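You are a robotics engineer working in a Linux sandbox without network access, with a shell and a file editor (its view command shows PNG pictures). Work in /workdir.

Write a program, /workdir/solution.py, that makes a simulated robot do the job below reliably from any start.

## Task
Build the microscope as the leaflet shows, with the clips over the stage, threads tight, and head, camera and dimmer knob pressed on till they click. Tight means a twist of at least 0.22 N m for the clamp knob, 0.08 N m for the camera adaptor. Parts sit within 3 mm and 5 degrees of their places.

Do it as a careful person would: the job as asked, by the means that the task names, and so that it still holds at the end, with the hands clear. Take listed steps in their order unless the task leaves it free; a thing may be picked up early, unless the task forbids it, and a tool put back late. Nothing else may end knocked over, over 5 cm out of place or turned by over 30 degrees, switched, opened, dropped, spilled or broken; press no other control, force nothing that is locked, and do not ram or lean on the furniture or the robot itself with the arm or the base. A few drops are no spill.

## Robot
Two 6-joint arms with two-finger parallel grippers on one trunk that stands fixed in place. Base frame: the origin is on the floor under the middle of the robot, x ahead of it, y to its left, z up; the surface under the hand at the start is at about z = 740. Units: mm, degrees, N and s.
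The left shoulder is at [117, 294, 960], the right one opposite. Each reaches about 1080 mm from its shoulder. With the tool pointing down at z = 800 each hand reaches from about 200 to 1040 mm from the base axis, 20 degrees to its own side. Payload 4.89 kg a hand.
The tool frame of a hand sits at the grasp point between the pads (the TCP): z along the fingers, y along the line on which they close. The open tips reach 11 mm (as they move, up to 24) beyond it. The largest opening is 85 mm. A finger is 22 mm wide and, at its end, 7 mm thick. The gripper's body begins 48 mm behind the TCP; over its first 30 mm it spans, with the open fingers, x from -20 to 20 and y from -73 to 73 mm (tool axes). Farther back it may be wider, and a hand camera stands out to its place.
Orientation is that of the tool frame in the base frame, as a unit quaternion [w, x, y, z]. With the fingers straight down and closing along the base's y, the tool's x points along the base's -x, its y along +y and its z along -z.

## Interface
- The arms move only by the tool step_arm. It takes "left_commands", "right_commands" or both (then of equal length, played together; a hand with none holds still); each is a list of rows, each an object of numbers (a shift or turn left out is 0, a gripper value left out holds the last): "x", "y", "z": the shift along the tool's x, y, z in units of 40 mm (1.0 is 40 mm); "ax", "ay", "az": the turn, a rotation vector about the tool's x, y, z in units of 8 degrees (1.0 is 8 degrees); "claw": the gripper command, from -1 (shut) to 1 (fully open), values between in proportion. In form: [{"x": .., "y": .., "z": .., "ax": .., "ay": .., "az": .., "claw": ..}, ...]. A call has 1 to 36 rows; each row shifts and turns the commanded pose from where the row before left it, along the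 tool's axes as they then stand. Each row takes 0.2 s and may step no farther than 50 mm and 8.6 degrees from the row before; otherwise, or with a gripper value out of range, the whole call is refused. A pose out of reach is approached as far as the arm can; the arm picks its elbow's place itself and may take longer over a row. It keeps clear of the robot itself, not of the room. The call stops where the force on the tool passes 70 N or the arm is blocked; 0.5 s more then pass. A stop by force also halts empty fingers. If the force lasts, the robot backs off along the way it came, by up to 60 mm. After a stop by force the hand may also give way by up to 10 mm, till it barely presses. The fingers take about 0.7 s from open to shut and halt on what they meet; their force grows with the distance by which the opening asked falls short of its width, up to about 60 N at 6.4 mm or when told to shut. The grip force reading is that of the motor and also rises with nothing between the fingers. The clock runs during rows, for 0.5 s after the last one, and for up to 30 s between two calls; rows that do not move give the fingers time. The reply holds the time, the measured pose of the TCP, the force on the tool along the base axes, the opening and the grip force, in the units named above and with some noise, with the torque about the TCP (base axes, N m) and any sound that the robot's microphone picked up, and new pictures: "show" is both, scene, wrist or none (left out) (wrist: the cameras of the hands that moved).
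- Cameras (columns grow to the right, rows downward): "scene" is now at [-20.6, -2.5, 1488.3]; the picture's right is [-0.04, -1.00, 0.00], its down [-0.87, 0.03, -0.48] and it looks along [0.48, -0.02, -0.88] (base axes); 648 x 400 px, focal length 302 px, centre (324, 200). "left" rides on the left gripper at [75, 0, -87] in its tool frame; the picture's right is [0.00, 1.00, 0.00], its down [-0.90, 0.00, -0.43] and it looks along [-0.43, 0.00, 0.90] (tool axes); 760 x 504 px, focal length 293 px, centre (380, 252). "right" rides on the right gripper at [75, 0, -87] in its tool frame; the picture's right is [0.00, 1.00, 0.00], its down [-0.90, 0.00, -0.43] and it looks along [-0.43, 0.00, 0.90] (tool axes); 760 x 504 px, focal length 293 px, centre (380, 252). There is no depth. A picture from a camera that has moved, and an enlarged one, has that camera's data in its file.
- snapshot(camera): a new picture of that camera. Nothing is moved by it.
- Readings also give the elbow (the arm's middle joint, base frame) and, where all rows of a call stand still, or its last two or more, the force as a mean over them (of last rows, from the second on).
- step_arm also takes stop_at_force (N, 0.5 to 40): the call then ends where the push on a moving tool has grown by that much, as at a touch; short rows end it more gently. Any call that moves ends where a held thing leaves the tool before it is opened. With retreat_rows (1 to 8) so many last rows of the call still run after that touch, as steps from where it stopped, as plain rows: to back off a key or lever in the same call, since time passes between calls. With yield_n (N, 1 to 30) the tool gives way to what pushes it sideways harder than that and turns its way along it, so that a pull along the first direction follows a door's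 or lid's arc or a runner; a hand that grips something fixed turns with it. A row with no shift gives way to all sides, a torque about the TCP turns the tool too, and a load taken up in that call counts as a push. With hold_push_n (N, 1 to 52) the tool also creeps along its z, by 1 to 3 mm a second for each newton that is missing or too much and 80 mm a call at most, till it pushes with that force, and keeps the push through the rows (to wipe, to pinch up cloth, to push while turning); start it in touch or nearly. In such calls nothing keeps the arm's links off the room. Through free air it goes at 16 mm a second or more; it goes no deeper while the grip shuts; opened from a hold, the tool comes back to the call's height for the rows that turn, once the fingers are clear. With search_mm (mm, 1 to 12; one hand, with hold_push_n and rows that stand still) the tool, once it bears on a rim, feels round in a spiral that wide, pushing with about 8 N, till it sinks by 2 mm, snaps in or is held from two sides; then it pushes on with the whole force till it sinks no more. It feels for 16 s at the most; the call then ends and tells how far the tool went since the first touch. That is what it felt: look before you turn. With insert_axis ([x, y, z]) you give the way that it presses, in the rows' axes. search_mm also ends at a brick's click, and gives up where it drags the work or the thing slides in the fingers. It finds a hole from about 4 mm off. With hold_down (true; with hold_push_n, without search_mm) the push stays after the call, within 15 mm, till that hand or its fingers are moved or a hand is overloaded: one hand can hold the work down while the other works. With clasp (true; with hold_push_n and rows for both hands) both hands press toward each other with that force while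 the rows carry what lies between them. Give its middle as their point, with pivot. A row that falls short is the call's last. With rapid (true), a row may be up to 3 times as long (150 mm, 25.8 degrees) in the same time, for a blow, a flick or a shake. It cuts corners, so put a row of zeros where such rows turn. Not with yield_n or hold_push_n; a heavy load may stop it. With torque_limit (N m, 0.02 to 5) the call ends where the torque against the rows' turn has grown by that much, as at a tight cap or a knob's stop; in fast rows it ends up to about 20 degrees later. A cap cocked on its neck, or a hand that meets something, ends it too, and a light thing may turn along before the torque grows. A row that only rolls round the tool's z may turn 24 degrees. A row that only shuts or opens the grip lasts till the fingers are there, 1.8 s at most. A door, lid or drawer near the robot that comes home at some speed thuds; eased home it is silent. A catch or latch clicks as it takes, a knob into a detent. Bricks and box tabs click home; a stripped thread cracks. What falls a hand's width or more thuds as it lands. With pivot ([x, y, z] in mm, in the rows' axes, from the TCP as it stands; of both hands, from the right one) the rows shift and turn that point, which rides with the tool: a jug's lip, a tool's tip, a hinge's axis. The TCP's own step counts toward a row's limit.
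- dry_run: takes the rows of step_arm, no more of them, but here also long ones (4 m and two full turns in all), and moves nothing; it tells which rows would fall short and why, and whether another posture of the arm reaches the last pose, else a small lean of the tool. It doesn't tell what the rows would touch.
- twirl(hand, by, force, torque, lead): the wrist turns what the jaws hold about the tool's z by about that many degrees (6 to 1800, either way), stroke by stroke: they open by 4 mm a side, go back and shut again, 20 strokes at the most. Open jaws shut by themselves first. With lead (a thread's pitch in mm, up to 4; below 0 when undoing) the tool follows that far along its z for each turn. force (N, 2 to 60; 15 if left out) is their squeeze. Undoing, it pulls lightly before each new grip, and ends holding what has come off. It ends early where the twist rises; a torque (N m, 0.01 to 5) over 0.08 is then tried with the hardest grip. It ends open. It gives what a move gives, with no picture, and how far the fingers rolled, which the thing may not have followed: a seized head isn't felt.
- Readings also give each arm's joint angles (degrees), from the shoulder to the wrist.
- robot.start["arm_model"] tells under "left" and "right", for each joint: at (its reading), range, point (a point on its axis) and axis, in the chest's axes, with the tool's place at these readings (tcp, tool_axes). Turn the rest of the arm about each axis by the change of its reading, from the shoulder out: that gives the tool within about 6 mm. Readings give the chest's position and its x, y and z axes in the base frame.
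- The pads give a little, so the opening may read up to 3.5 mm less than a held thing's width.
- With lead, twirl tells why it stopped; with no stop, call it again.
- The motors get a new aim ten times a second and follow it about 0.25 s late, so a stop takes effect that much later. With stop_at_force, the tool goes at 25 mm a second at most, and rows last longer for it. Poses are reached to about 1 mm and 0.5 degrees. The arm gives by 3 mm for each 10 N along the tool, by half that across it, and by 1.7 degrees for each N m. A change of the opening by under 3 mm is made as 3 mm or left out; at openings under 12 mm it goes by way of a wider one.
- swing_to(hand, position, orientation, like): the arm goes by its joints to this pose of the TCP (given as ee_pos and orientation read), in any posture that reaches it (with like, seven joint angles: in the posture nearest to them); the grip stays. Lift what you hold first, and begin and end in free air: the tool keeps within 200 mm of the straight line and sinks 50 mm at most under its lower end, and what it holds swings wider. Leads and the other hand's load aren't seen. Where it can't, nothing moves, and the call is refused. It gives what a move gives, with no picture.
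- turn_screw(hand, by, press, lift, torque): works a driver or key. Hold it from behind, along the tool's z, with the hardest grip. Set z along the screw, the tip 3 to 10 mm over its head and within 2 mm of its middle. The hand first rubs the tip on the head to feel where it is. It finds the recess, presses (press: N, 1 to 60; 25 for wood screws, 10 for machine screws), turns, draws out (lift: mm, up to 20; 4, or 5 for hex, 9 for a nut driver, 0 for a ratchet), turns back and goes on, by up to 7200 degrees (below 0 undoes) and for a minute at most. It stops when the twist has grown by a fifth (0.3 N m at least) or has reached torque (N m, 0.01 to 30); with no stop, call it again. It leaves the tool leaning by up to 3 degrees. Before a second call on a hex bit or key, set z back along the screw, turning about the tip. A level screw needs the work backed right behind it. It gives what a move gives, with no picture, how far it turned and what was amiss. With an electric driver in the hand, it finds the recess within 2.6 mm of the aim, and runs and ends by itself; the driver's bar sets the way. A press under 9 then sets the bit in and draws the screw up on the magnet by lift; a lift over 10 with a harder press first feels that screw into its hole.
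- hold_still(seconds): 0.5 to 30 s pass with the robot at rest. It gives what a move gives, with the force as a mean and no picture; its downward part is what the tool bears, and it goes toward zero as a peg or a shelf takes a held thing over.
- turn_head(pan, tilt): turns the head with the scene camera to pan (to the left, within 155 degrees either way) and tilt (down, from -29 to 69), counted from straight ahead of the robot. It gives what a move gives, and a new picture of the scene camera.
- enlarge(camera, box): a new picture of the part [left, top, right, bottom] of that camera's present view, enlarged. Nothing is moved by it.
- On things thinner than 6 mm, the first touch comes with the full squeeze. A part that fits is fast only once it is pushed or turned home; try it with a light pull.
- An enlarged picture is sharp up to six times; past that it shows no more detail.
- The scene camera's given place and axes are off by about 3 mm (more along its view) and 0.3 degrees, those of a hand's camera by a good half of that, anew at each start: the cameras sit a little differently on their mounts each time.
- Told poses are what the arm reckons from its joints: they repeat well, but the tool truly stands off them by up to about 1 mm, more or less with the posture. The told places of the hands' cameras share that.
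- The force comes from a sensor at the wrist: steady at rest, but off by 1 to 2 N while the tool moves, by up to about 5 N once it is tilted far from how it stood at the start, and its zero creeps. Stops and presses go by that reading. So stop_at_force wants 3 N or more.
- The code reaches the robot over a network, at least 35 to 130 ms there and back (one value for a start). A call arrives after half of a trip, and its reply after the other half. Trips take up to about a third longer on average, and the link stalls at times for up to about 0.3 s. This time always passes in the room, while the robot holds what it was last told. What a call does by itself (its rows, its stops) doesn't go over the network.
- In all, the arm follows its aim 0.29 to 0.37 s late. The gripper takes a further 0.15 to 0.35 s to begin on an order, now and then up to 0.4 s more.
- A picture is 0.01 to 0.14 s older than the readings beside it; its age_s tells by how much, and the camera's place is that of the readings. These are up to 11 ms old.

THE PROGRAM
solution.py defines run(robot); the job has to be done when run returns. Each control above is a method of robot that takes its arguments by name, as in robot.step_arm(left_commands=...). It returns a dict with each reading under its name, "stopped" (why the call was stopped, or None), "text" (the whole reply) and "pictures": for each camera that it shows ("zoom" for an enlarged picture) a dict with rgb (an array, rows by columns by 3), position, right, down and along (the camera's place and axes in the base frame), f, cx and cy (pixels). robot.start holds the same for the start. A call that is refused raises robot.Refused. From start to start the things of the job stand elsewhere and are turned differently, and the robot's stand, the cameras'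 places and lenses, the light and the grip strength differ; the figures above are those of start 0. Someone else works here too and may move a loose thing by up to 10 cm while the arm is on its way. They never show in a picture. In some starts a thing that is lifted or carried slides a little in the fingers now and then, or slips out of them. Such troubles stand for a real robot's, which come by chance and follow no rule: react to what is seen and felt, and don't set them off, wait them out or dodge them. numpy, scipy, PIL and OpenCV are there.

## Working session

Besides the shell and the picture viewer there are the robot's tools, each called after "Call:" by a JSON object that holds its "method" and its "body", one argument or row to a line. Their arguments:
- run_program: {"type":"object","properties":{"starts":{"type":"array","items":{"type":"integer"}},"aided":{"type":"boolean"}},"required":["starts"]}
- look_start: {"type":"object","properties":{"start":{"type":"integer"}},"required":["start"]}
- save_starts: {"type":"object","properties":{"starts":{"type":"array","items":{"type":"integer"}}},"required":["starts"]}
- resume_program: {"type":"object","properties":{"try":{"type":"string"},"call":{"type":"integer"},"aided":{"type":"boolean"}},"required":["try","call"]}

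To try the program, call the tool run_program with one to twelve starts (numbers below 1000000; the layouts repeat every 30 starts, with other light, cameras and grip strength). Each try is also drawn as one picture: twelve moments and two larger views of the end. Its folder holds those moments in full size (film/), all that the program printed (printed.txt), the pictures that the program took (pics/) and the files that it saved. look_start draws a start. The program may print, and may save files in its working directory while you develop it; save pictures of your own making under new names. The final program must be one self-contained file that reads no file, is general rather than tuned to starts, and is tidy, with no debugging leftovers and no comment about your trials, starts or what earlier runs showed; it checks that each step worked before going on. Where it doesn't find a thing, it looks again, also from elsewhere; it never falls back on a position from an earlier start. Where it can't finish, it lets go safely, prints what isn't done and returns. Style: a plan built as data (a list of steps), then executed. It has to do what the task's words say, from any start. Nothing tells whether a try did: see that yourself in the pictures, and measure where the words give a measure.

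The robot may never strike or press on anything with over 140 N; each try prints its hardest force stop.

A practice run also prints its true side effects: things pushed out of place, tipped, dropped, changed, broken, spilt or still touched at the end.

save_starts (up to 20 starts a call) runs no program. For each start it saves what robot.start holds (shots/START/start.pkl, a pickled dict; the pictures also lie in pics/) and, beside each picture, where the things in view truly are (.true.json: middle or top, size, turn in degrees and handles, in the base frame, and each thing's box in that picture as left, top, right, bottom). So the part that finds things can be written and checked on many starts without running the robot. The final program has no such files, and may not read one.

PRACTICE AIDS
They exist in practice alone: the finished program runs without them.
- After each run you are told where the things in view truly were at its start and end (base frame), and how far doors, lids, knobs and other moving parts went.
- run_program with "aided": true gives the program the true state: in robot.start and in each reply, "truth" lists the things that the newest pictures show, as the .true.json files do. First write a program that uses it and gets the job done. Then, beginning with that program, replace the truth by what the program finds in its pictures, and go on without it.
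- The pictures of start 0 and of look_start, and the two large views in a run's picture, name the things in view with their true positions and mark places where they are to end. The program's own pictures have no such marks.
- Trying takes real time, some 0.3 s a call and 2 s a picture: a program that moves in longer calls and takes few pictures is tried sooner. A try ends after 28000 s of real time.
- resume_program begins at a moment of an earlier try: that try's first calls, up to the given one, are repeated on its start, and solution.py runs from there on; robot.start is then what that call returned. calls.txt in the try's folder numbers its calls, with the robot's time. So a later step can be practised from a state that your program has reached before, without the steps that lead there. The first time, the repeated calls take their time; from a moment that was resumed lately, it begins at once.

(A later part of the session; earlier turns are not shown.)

View /workdir/tmp/a.png

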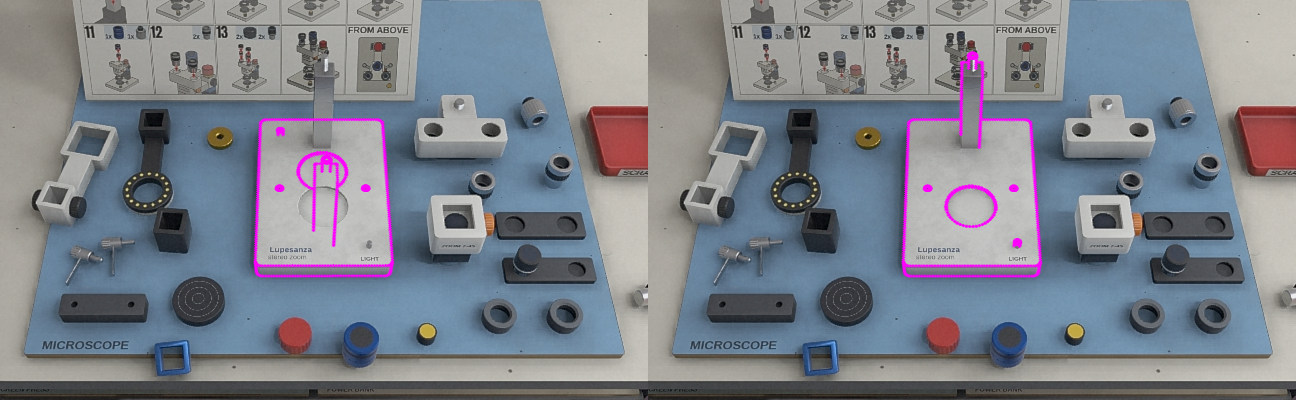

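```bash
cd /workdir && ls && wc -l src/*.py && cat tmp/cfg.json && cat src/h_bench.py
```

```text
dev
pics
runs
shots
solution.py
src
start0
tile.py
tmp
   113 src/a_geo.py
   328 src/b_shape.py
   102 src/c_kit.py
   141 src/d_arm.py
   207 src/e_view.py
   475 src/f_find.py
   296 src/g_motion.py
   290 src/h_bench.py
   198 src/i_grasp.py
    53 src/j_plan.py
    86 src/k_job.py
   396 src/l_job.py
  2685 total
{"bail":3400,"troubles":16,"jolt":{"1":14,"2":5}}


# ---------------------------------------------------------------------------
# Keeping track of what lies on the bench
# ---------------------------------------------------------------------------

TABLE_TOP = 740.0
FAINT = 0.15        # a fit with less support than this is chance
ON_THE_MAT = {"table": shift(115), "leaflet": shift(79, 90, 10), "wall": shift(-100, 670)}
FITTINGS = ("clip rack", "tube rack", "eyepiece rack", "scrap tray")


def upright(T):
    return pose(turn(Z, heading(T[:3, 0]))[:3, :3], T[:3, 3])


def level(shifts, turns):
    """The slack of something that stays level and at its height."""
    return slack((shifts, shifts, 0.01), (0.01, 0.01, turns))


def righted(body):
    """A part that is the same upside down is taken to be the right way up."""
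    if body.shape.flips and body.T[2, 2] < 0:
        body.T = turned(body.T, turn(body.T[:3, 0], 180), body.middle)
    return body


class Bench(Rig):
    """The robot's picture of the bench: furniture, loose parts and the parts that are built in."""

    def __init__(self, robot):
        super().__init__(robot)
        self.furniture, self.loose, self.built = [], [], {}
        self.mishaps = []       # arms and tool poses at which something went wrong

    @property
    def bodies(self):
        return [*self.furniture, *self.built.values(), *self.loose]

    @property
    def base(self):
        return self.built["base"]

    @property
    def middle(self):
        return self.furniture[0].T[:3, 3] - 50 * X

    def others(self, part):
        return [body for body in self.bodies if body is not part]

    def tops(self):
        return [*self.furniture, self.base]

    def clear_the_view(self):
        for arm in self.arms:
            arm.park()

    def _furnish(self, mat):
        self.furniture = [Body(KIT["mat"], mat), *(Body(KIT[name], mat @ T) for name, T in ON_THE_MAT.items())]

    def _mat_in(self, view):
        """The pose of the blue patch that has the size of the mat, if there is one."""
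        evidence = Evidence(view, TABLE_TOP)
        blue = cv2.morphologyEx(evidence.mat.astype(np.uint8), cv2.MORPH_OPEN, np.ones((2, 2)))
        labels = cv2.connectedComponents(cv2.dilate(blue, np.ones((5, 5))))[1] * blue
        for label in np.argsort(-np.bincount(labels[labels > 0], minlength=1))[:3]:
            rays = evidence.rays(np.flatnonzero(labels == label))
            points = view.eye + rays * ((TABLE_TOP + 10 - view.eye[2]) / rays[:, 2:])
            centre, size, yaw = cv2.minAreaRect(points[:, :2].astype(np.float32))
            if np.allclose(sorted(size), (550, 630), rtol=0.12):
                return shift(*centre, TABLE_TOP) @ turn(Z, wrap(yaw, 90))
        return None

    def find_base(self):
        for arm in self.arms:
            arm.slide(moved(arm.aim, max(0.0, 1150 - arm.aim[2, 3]) * Z), 200)
        self.clear_the_view()
        for x, y in ((450, 0), (600, 0), (450, 250), (450, -250)):
            view = self.face(np.array([x, y, TABLE_TOP]))
            mat = self._mat_in(view)
            if mat is None:
                continue
            self._furnish(mat)
            views = [view, self.picture(self.head, np.eye(4), self.middle, 480)]
            best = max(Search(views, self.furniture).guesses(KIT["base"], self.middle, 200), key=lambda g: g.score)
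            if best.merit > Search.FAIR:
                fit = fit_edges(KIT["base"], best.body.T, views[1:], (), 8, slack((20, 20, 0.5), (0.1, 0.1, 10)))
                self.built["base"] = Body(KIT["base"], fit.T)
                return
        raise Trouble("the microscope's base is not to be seen")

    def find_microscope(self):
        """Move all that is built to where the head's camera shows it now."""
        self.clear_the_view()
        near, built = self.base.middle, list(self.built.values())
        views = [self.face(near), self.picture(self.head, np.eye(4), near + 60 * Z, 480)]
        motions = [np.eye(4)] + [
            upright(guess.body.T) @ inverse(shift(z=guess.body.T[2, 3] - self.base.T[2, 3]) @ self.base.T)
            for _ in range(2) for guess in Search(views, self.furniture).guesses(self.base.shape, near, 150)]
        fits = [fit_motion([Body(body.shape, motion @ body.T) for body in built], views[1:], (), 10.0, level(20, 10),
                           apply(motion, near), most=150) for motion in motions]
        fit, motion = max(zip(fits, motions), key=lambda pair: pair[0].support)
        self.note("microscope", [round(f.support, 2) for f in fits], apply(fit.T @ motion, near) - near)
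        if fit.support > 1.3 * fits[0].support:
            for body in built:
                body.T = upright(fit.T @ motion @ body.T)

    def viewpoints(self, arm, point, distance, wishes):
        """Tool poses that look at a point, nearest to the wished (yaw, lean) first, with what each costs."""
        choices = [(yaw + more_yaw, lean + more_lean, distance + farther,
                    abs(more_yaw) / 25 + abs(more_lean) / 12 + farther / 30)
                   for yaw, lean in wishes for more_yaw in (0, -25, 25) for more_lean in (0, -12, 12)
                   for farther in (0, 40, 90)]
        poses = np.array([arm.facing(point, *choice[:3]) for choice in choices])
        return poses, np.array([choice[3] for choice in choices])

    def go_to_best(self, arm, poses, costs):
        """Go to the cheapest of the poses that is clear; False if there is none."""
        poses = poses[np.argsort(costs, kind="stable")[:120]]
        return any(arm.follow(arm.route(T, margins=(18,))) for T in poses[arm.room(poses) > 20][:5])

    def go_look(self, arm, poses, costs, point, span):
        return arm.look(point, span) if self.go_to_best(arm, poses, costs) else None

    def calibrate(self):
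        """Find how each hand's camera sits, from close pictures of the base from all sides."""
        seen, self.loose = [], [Body(KIT["unseen parts"], self.furniture[1].T)]
        deck = apply(self.base.T, (-15, 0, DECK))
        for arm in self.arms:
            arm.other.park()
            arm.camera.mount = np.eye(4)
            wishes = [(yaw * arm.sign, lean) for yaw, lean in
                      ((-170, 20), (-90, 35), (-90, -20), (0, -20), (20, 15), (90, 30))]
            views = [self.go_look(arm, *self.viewpoints(arm, deck, 190, [wish]), deck, 170) for wish in wishes]
            base = Body(self.base.shape, self.base.T)
            if fit_mounts([base], [view for view in views if view], [], 8.0) < 0.3:
                raise Trouble(f"the {arm.side} hand's camera doesn't show the base as expected")
            seen.append(base.T)
        if gap(*seen)[0] > 6:
            raise Trouble("the hands' cameras don't agree on where the base stands")
        self.base.T = upright(between(*seen, [0.5])[0])

    def survey(self):
        """Pictures of the whole bench: from the head, and from both hands from several sides."""
        self.clear_the_view()
        self.face(self.middle)
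        views = [self.picture(self.head, np.eye(4), self.middle + (x, y, 0), 360)
                 for x in (-130, 130) for y in (-240, 240)]
        for arm in self.arms:
            stops = [(-30, 110, -90), (-10, 320, -90), (-130, 300, 0), (-120, 100, 0), (-20, 330, 90), (-20, 120, 90)]
            for x, y, yaw in stops + [(150, 230, 90), (140, 280, -45)] * (arm.side == "right"):
                point = self.middle + (x, y * arm.sign, 20)
                views.append(self.go_look(arm, *self.viewpoints(arm, point, 310, [(yaw * arm.sign, 0)]), point, 330))
            arm.park()
        return [view for view in views if view]

    def _settle_furniture(self, views):
        """With the base known, find how the head's camera sits and where the mat's edges are."""
        tiles = [view for view in views if view.camera is self.head]
        fit_mounts([], tiles, [], 6.0, fixed=[self.base])
        mat = self.furniture[0]
        mat = moved(mat.T, (self.base.T[2, 3] - 10 - mat.T[2, 3]) * Z)
        self._furnish(fit_edges(KIT["mat"], mat, views, [self.base, self.furniture[2]], 12, level(20, 3)).T)

    def _find_fittings(self, views):
        """Racks and tray stay where they are; the head hides the rack that it stands on."""
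        large = [KIT[name] for name in (*FITTINGS, "head", "focus arm", "ring light", "zoom body", "stage plate")]
        for guess in Search(views, self.tops()).find(large, self.tops(), self.middle, 450):
            if guess.body.shape.name in FITTINGS and guess.merit > Search.FAIR:
                self.furniture.append(guess.body)
            elif guess.body.shape.name == "head" and guess.body.T[2, 2] > 0.98:
                yaw = turn(Z, heading(guess.body.T[:3, 0]))
                self.furniture.append(Body(KIT["head rack"], moved(yaw, (*guess.body.T[:2, 3], self.base.T[2, 3]))))

    def take_stock(self, names, views=()):
        """Find the named parts, wherever they lie; those that don't show are left out."""
        self.loose = [Body(KIT["unseen parts"], self.furniture[1].T)]
        views = [*views, *self.survey()]
        if len(self.furniture) == 1 + len(ON_THE_MAT):
            self._settle_furniture(views)
            self._find_fittings(views)
        search, fixed, sure = Search(views, self.tops()), [*self.furniture, *self.built.values()], []
        for attempt, within in enumerate((450, 550, 650)):
            missing = without([KIT[name] for name in names], [body.shape for body in sure])
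            guesses = search.find(missing, fixed + sure, self.middle, within)
            self.loose = sure + [righted(guess.body) for guess in guesses]
            sure += [guess.body for guess in guesses if guess.merit > Search.FAIR + 0.05]
            if len(sure) == len(names) or attempt == 2 or attempt == 1 and len(self.loose) == len(names):
                return
            search.assume(fixed + sure)
            for spot in search.spots(self.middle, within, len(names) - len(sure) + 2 * attempt):
                search.add(self.look_round(spot, 2, 230, 240))

    def nearest_arm(self, point):
        return self.arms[0] if point[1] > 0 else self.arms[1]

    def look_round(self, point, count, distance, span, arm=None, eyes=(), part=None):
        """Close pictures of a point from sides that differ from one another and from the given eyes."""
        arm = arm or self.nearest_arm(point)
        arm.other.park()
        poses = np.array([arm.facing(point, yaw, lean, distance + farther) for yaw in range(0, 360, 30)
                          for lean in (-20, 5, 30) for farther in (0, 50)])
        q = arm.joints(poses)
        sights = (poses @ arm.camera.seat)[:, :3, 3] - point
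        lines = point + np.linspace(0.12, 1, 12)[:, None] * sights[:, None]
        blocked = clearance(lines, 8.0, self.others(part), 1.0) < 0
        views, eyes = [], list(eyes)
        for _ in range(count):
            alike = sum(np.maximum(45 - np.degrees(np.arccos((unit(sights) @ unit(eye - point)).clip(-1, 1))), 0)
                        for eye in eyes)
            costs = (np.abs(q - arm.joints(arm.aim[None])).max(1) / 60 + np.linalg.norm(sights, axis=1) / 50
                     + 4 * blocked + alike / 6)
            view = self.go_look(arm, poses, costs, point, span)
            if view is not None:
                views.append(view)
                eyes.append(view.eye)
        return views

    def watch(self, worker, marks, stops):
        """Put the other hand where it sees the marks from the side, clear of a hand that will go to the stops."""
        arm, point = worker.other, marks.mean(0)
        poses = np.array([arm.facing(point, yaw, lean, distance, 0.45) for yaw in range(0, 360, 15)
                          for lean in (15, 30, 45) for distance in (240, 310, 400)])
        poses = poses[arm.elbow_room(poses, [body for T in stops for body in worker.bodies(T)]) > 15]
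        if len(poses):
            eyes = (poses @ arm.camera.seat)[:, :3, 3]
            lines = marks[:, None] + np.geomspace(5, 220, 24)[:, None] * unit(eyes[:, None] - marks)[:, :, None]
            hidden = clearance(lines.reshape(-1, 24, 3), 1.0, self.bodies + worker.bodies(), 1.0) < 0
            alike = unit(eyes - point) @ unit((worker.tool @ worker.camera.seat)[:3, 3] - point)
            costs = (10 * hidden.reshape(len(poses), -1).mean(1) + 5 * alike ** 2 + 2 * unit(eyes - point)[:, 2] ** 2
                     + np.linalg.norm(eyes - point, axis=1) / 120
                     + np.abs(arm.joints(poses) - arm.joints(arm.aim[None])).max(1) / 150)
            if self.go_to_best(arm, poses, costs):
                return
        arm.park()

    def track(self, views, screens, point, within, reach, prior):
        """Move the microscope, as far as it is built, to where the views show it."""
        fit = fit_motion(list(self.built.values()), views, screens, reach, prior, point, within)
        self.note("track", fit.support, fit.count, apply(fit.T, point) - point, rotvec(fit.T)[2])
        if fit.support > FAINT:
            for body in self.built.values():
                body.T = upright(fit.T @ body.T)
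        return fit

    def line_up(self, view, screens, point):
        """Shift a view so that it shows the microscope round a point where that is known to be."""
        fit = fit_motion(list(self.built.values()), [view], screens, 3.0, slack(1.2, 0.1), point, 70)
        self.note("line up", fit.support, fit.count, apply(fit.T, point) - point)
        if fit.support > FAINT:
            view.told = inverse(fit.T) @ view.told
        return view

    def seek(self, part):
        """Look for a part near where it was; False if it doesn't show there."""
        near = np.append(part.middle[:2], TABLE_TOP + 20)
        self.loose = [*without(self.loose, [part]), Body(KIT["unseen parts"], self.furniture[1].T)]
        try:
            views = self.look_round(near, 4, 290, 320, part=self.loose[-1])
        finally:
            self.loose[-1] = part
        guesses = Search(views, self.tops()).find([part.shape], self.others(part), near, 150)
        if guesses:
            part.T = righted(guesses[0].body).T
        return bool(guesses)

    def recognise(self, part, views):
        """Put a loose part where close pictures show it; False if they don't show it about there."""
        search = Search(views, self.tops())
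        search.assume(self.others(part))
        guesses = [search.polish(part)]
        for _ in range(1 if guesses[0].merit > Search.SURE else 3):
            guesses += search.guesses(part.shape, part.middle, 25)
        top = max(guess.score for guess in guesses)
        rivals = []
        for guess in sorted(guesses, key=lambda guess: -guess.score):
            if guess.score > (0.7 if guess.merit > Search.FAIR else 0.5) * top and guess.merit > Search.POOR and not any(
                    np.all(np.less(part.shape.apart(righted(guess.body).T, other.T), (3, 12))) for other in rivals):
                rivals.append(righted(guess.body))
        if not rivals:
            return False
        screens = [body for body in self.others(part) if body.near(part, 60)]
        fits = [fit_edges(part.shape, body.T, views, screens, 3.0) for body in rivals[:6]]
        rated = [search.rate(Body(part.shape, fit.T)) for fit in fits]
        fit, guess = max(zip(fits, rated), key=lambda pair: pair[0].support * pair[1].score * (3.5 + pair[0].T[2, 2]))
        if guess.merit < 0.12 or fit.support < 0.18:
            return False
        part.T = fit.T
        return True
```

```bash
cd /workdir && cat dev/t.py && cat dev/st.py && cat dev/lib.py && cat dev/hooks.py && cat dev/build.py dev/sum.sh dev/lg.sh dev/tx.sh
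```

```text
exec(open('/workdir/dev/st.py').read())
def head_views(run,job):
    out=[]
    for f in sorted(glob.glob(f'runs/{run}/pics/*.json')):
        if f.endswith('true.json') or os.path.basename(f).startswith('000'): continue
        d=json.load(open(f));d['rgb']=cv2.imread(f[:-4]+'png')[:,:,::-1]
        out.append(View(d,job.head,[]))
        if len(out)==2: return out
job=restore('015_start7','s00');print('base',job.base.T[:3,3],heading(job.base.T[:3,0]))
job.head.mount=np.eye(4)
views=head_views('015_start7',job)
for i in range(4):
    gs=Search(views,job.furniture[:4]).guesses(KIT['base'],job.middle,200)
    print([(round(g.score),round(g.merit,2),round(heading(g.body.T[:3,0]))) for g in gs])
flip=turned(job.base.T,turn(Z,180),job.base.middle)
fits=[fit_edges(KIT['base'],T,views[1:],(),8,slack((20,20,.5),(.1,.1,10))) for T in (job.base.T,flip)]
print([(f.support,f.count) for f in fits])
sheet([overlay(views[1],[Body(KIT['base'],f.T)]) for f in fits],'tmp/a.png',2)
exec(open('/workdir/dev/lib.py').read())
class _R:
    def __init__(s,start): s.start=start
def restore(run,name):
    k=int(run.split('start')[1]);S=pickle.load(open(f'/workdir/runs/{run}/{name}.pkl','rb'));P=S
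    if 'job' in S: S=S['job']
    job=Job(_R(pickle.load(open(f'/workdir/shots/{k%30}/start.pkl' if not os.path.exists(f'/workdir/runs/{run}/start.pkl') else f'/workdir/runs/{run}/start.pkl','rb'))))
    B=lambda x:Body(KIT[x[0]],x[1].copy())
    job.furniture=[B(x) for x in S['furniture']];job.loose=[B(x) for x in S['loose']];job.built={k:B(x) for k,x in S['built'].items()}
    cams={c.name:c for c in (job.head,job.arms[0].camera,job.arms[1].camera)}
    for c,(m,t,s) in zip(cams.values(),S['mounts']): c.mount,c.tint,c.seat=m,t,s
    job.todo=[s for s in PLAN if s.name in S['todo']];job.state.update(S['state'])
    for a,aim,l in zip(job.arms,S['aims'],S['loads']): a.aim=aim;a.load=l and B(l)
    job.views=[]
    shapes={s.name:s for s in (FINGER,INNER_LINK,OUTER_LINK,PALM)}
    for v in P.get('views',[]):
        w=View.__new__(View);w.rgb=cv2.imdecode(v['png'],1);w.camera=cams[v['cam']];w.told=v['told'];w.f=v['f'];w.centre=v['centre'];w.size=np.array(w.rgb.shape[1::-1]);w.screens=[Body(shapes[n],T) for n,T in v['screens']]
        job.views.append(w)
    job.noted=[B(x) for x in P.get('bodies',[])];job.words=P.get('words')
    return job
def why_room(arm,T,opening=None):
    job=arm.rig;poses=T[None];q,ok=arm.chain.solve(poses);balls=arm.chain.balls(q);mv=arm.chain.ball_joints>0;other=arm.other.bodies()
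    print('q',q[0].round(),ok,'links/things',clearance(balls[:,mv],arm.chain.ball_radii[mv]+10,job.bodies,35),'links/other',clearance(balls[:,mv],arm.chain.ball_radii[mv]+10,other,35),'hand/other',clearance(apply(poses,HAND_BALLS[:,:3]),HAND_BALLS[:,3]+10,other,35),'self',arm.chain.self_clearance(balls,poses)-15,'hand',hand_room(poses,arm.opening if opening is None else opening,[*job.bodies,*job.stand],arm.load))
import glob,pickle,json,time,sys,os
_src=''.join(open(f).read() for f in sorted(glob.glob('/workdir/src/*.py')))
open('/workdir/tmp/_all.py','w').write(_src)
exec(compile(_src,'/workdir/tmp/_all.py','exec'))
np.set_printoptions(precision=2,suppress=True,linewidth=170)
def overlay(view,bodies,screens=(),color=(255,0,255),most=900,gamma=.75,im=None):
    if im is None: im=(255*(view.rgb/255.)**gamma).astype('u1')
    for b in bodies:
        t=Trace(b,view,[s for s in screens if s is not b],1,most)
        if t.count:
            for p in view.project(apply(b.T,t.local))[0]:
                cv2.circle(im,(int(p[0]*16),int(p[1]*16)),14,color,-1,cv2.LINE_AA,4)
    return im
def sheet(ims,out,cols=4,sc=1.0):
    h=max(i.shape[0] for i in ims);w=max(i.shape[1] for i in ims)
    ims=[np.pad(i,((0,h-i.shape[0]),(0,w-i.shape[1]),(0,0))) for i in ims]
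    while len(ims)%cols: ims.append(ims[0]*0)
    im=np.vstack([np.hstack(ims[i:i+cols]) for i in range(0,len(ims),cols)])
    if sc!=1: im=cv2.resize(im,None,fx=sc,fy=sc,interpolation=cv2.INTER_AREA)
    cv2.imwrite(out,im[:,:,::-1])
import pickle,time,os,json,traceback,re
np.set_printoptions(precision=2,suppress=True,linewidth=200)
_K=int(os.getcwd().split('start')[-1]);_CFG=json.load(open('/workdir/tmp/cfg.json'));_LOG=open('log.txt','w');_N=[0,0];_T0=time.time();_TR=[]
def _f(w): return f'{w:.2f}' if isinstance(w,(float,np.floating)) else '('+' '.join(map(_f,w))+')' if isinstance(w,tuple) else str(w)
def _log(*w): print(*map(_f,w),file=_LOG,flush=True)
_call=Rig.call
def call(self,control,**a):
    _N[0]+=1;r=_call(self,control,**a)
    if control not in('enlarge','turn_head'):
        opts={k:v for k,v in a.items() if not k.endswith('commands') and k!='insert_axis'}
        open('texts.txt','a').write(f'#{_N[0]} {control} {opts}\n{r["text"]}\n')
        extra=[l for l in r['text'].split('\n') if l.strip() and not re.match(r'(t|left_[\w ]*|right_[\w ]*|chest [\w ]*|head pan, tilt):',l)]
        extra=[l for l in extra if not re.match(r'(Executed|Played) \d+ (of \d+ )?rows?\.$',l)]
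        extra=[l for l in extra if not re.search('joints allow|changed by as much|stops so far',l)]
        if extra: _log('   #',_N[0],control,*opts.values(),'|',' / '.join(extra)[:520])
    return r
Rig.call=call
def _overlay(view,bodies):
    im=(255*(view.rgb/255.)**.75).astype('u1')
    for b,c in zip(bodies,[(255,0,255)]+[(0,255,0)]*60):
        t=Trace(b,view,[s for s in bodies if s is not b],1,250)
        if t.count:
            for p in view.project(apply(b.T,t.local))[0]: cv2.circle(im,(int(p[0]*16),int(p[1]*16)),20,c,-1,cv2.LINE_AA,4)
    return im
def _state(self):
    return dict(furniture=[(b.shape.name,b.T) for b in self.furniture],loose=[(b.shape.name,b.T) for b in self.loose],built={k:(b.shape.name,b.T) for k,b in self.built.items()},
      mounts=[(c.mount,c.tint,c.seat) for c in(self.head,self.arms[0].camera,self.arms[1].camera)],aims=[a.aim for a in self.arms],todo=[s.name for s in self.todo],call=_N[0],
      loads=[a.load and (a.load.shape.name,a.load.T) for a in self.arms],state={k:x for k,x in self.state.items() if k not in('pictures','text','truth')})
def note(self,*words,views=(),bodies=(),move=None,prior=None):
    if move is not None:
        m=move;words+=(m.arm.side,'w',m.hold.width,'open',m.opening,'cost',m.cost,'slants',slant_of(np.array([m.start@m.grasp,m.goal@m.grasp])).round(),'tip',apply(m.grasp,[0,0,tip_reach(m.hold.width)]).round(1),'cam',round(heading((m.goal@m.grasp)[:3,0])),'to',m.goal[:3,3].round(),round(angle(m.goal[:3,2],Z)))
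    if words[0]=='inspect': words+=(bodies[0].middle.round(1),round(angle(bodies[0].T[:3,2],Z),1))
    if words[0] in('load','check','hover','inspect') and len(bodies):
        c=[t for t in self.state.get('truth') or [] if t['name']==bodies[0].shape.name and 'centre' in t];mid=sum(bodies[0].bounds)/2
        if c: t=min(c,key=lambda t:np.linalg.norm(mid-t['centre']));words+=('ERR',(mid-t['centre']).round(1),'tilt',round(angle(bodies[0].T[:3,2],Z)),t.get('tilt'),*(['yaw',round(wrap(heading(bodies[0].T[:3,0])-t.get('yaw',t.get('turn',0))-90,bodies[0].shape.symmetry),1)] if bodies[0].shape.symmetry and bodies[0].T[2,2]>.9 else []),*(['PRIOR',(sum(prior.bounds)/2-t['centre']).round(1)] if prior else []))
    if len(views):
        _N[1]+=1;words+=(f'[{_N[1]}]',)
        for i,v in enumerate(views):
            im=_overlay(v,list(bodies));cv2.putText(im,f'{_N[1]} {words[0]} {self.todo[0].name if self.todo else ""}',(5,28),0,.9,(255,255,0),2);cv2.imwrite(f'n{_N[1]:03d}_{i}.jpg',im[:,:,::-1])
        pickle.dump(dict(words=words,truth=self.state.get('truth'),prior=prior and prior.T,job=_state(self),bodies=[(b.shape.name,b.T) for b in bodies],views=[dict(cam=v.camera.name,png=cv2.imencode('.png',v.rgb)[1],told=v.told,f=v.f,centre=v.centre,screens=[(s.shape.name,s.T) for s in v.screens if s.shape.name!='link']) for v in views]),open(f'n{_N[1]:03d}.pkl','wb'))
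    _log(f' {self.state["t"]:.0f}s',*words)
    if words[0]=='TROUBLE':
        if not isinstance(words[1],Trouble): _log(''.join(traceback.format_exception(words[1])))
        _TR.append(1);pickle.dump(_state(self),open(f't{len(_TR):02d}.pkl','wb'))
        if len(_TR)>_CFG.get('troubles',10): raise _Enough
Job.note=note
def _restore(job,S):
    B=lambda x:Body(KIT[x[0]],x[1].copy())
    job.furniture=[B(x) for x in S['furniture']];job.loose=[B(x) for x in S['loose']];job.built={k:B(x) for k,x in S['built'].items()}
    for c,(m,t,s) in zip((job.head,job.arms[0].camera,job.arms[1].camera),S['mounts']): c.mount,c.tint,c.seat=m,t,s
    job.todo=[s for s in PLAN if s.name in S['todo']]
_do=Job.do
class _Enough(BaseException): pass
def do(self,step):
    i=PLAN.index(step);pickle.dump(_state(self),open(f's{i:02d}.pkl','wb'))
    if i>=_CFG.get('stop',99): raise _Enough
    if _CFG.get('bail') and self.state['t']>_CFG['bail']: raise _Enough
    _log(f'== {i} {step.name} call {_N[0]} t {self.state["t"]:.0f} real {time.time()-_T0:.0f}');return _do(self,step)
Job.do=do
_ts=Bench.take_stock
def take_stock(self,names,views=()):
    _TR.append(1) if len(names)<20 else 0
    if len(_TR)>_CFG.get('troubles',10): raise _Enough
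    _ts(self,names,views);_log(' stock',len(self.loose),'of',len(names),f't {self.state["t"]:.0f}',[(p.shape.name,*map(int,p.middle),round(angle(p.T[:3,2],Z))) for p in self.loose if p.T[2,2]<.97],[b.shape.name for b in self.furniture[4:]])
Bench.take_stock=take_stock
_prepare=Job.prepare
def prepare(self):
    path=f'/workdir/tmp/ready{_K}.pkl'
    if _CFG.get('resume'):
        S=pickle.load(open(_CFG['resume'],'rb'));_restore(self,S);self.state.update(self.robot.real_start);_N[0]=S['call']
        for a,aim in zip(self.arms,S['aims']): a.aim=aim
    elif _CFG.get('cached') and os.path.exists(path):
        for arm in self.arms: arm.slide(moved(arm.aim,max(0.,1150-arm.aim[2,3])*Z),200)
        self.clear_the_view();_restore(self,pickle.load(open(path,'rb')));self.face(self.middle)
    else:
        _prepare(self);pickle.dump(_state(self),open(path,'wb'))
    if 'only' in _CFG: self.todo=[PLAN[i] for i in _CFG['only']]
Job.prepare=prepare
_sight=Job.sight;_J=dict(_CFG.get('jolt',{}))
def sight(self,arm,part,point):
    if _J.get(str(_K))==PLAN.index(self.todo[0]):
        _J.clear();M=moved(turned(np.eye(4),turn(Z,12),self.base.middle),(50,-40,0));_log('JOLT')
        for b in self.built.values(): b.T=M@b.T
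    return _sight(self,arm,part,point)
Job.sight=sight
_run=run
def run(robot):
    if not _CFG.get('resume'): pickle.dump({k:v for k,v in robot.start.items() if k!='truth'},open('start.pkl','wb'))
    if _CFG.get('resume'):
        class R:
            start=pickle.load(open(f'/workdir/shots/{_K}/start.pkl','rb'));real_start=robot.start;Refused=robot.Refused
            def __getattr__(s,k): return getattr(robot,k)
        r=R()
    else: r=robot
    try: _run(r)
    except _Enough: pass
    except Exception: _log(traceback.format_exc());print(traceback.format_exc()[-300:])
import glob,sys
s=''.join(open(f).read() for f in sorted(glob.glob('/workdir/src/*.py')))
for f in sys.argv[1:]: s+='\n\n'+open(f).read()
open('/workdir/solution.py','w').write(s);compile(s,'solution.py','exec');print(s.count('\n'),'lines')
#!/bin/bash
# dev/sum.sh NNN
for d in $(ls -d /workdir/runs/$1_start* | sort -t t -k3 -n); do echo "=== $(basename $d) $(grep '^== ' $d/log.txt | tail -n1) | $(tail -n1 $d/log.txt) | $(cat $d/printed.txt | tr '\n' ' ' | cut -c1-200)"; awk '/^== /{s=$2} /TROUBLE|stock|JOLT|microscope|Error|heard: (thud|crack)|thud/{print "  [" s "]" $0}' $d/log.txt | cut -c1-${W:-150}; done
#!/bin/bash
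# dev/lg.sh RUN [from [to]]
sed -E 's/stopped in row ([0-9]+) \([a-z]+ hand\): the force on the tool changed by as much as was asked[^|]*\|.*(heard: .*)?/touch@\1/; s/(left|right) joints allow a turn about the tool.s z of: \[[^]]*\]( \/ )?//; s/  +/ /g' runs/$1/log.txt | grep -v '^ *\(File\|~\|\^\|Traceback\|self\.\|try\|job\.\|raise\)' | cut -c1-${W:-260} | sed -n "${2:-1},${3:-\$}p"
#!/bin/bash
# dev/tx.sh RUN side from to
awk -v a=$3 -v b=$4 '/^#[0-9]+ /{n=substr($1,2)+0} n>=a&&n<=b' runs/$1/texts.txt | grep -v "^chest\|^head pan\|_elbow\|joints allow\|^$([ $2 = left ] && echo right || echo left)_\|joint angles" | cut -c1-420 | tr '\n' ' ' | sed -E "s/ #/\n#/g; s/$2_//g"; echo
```

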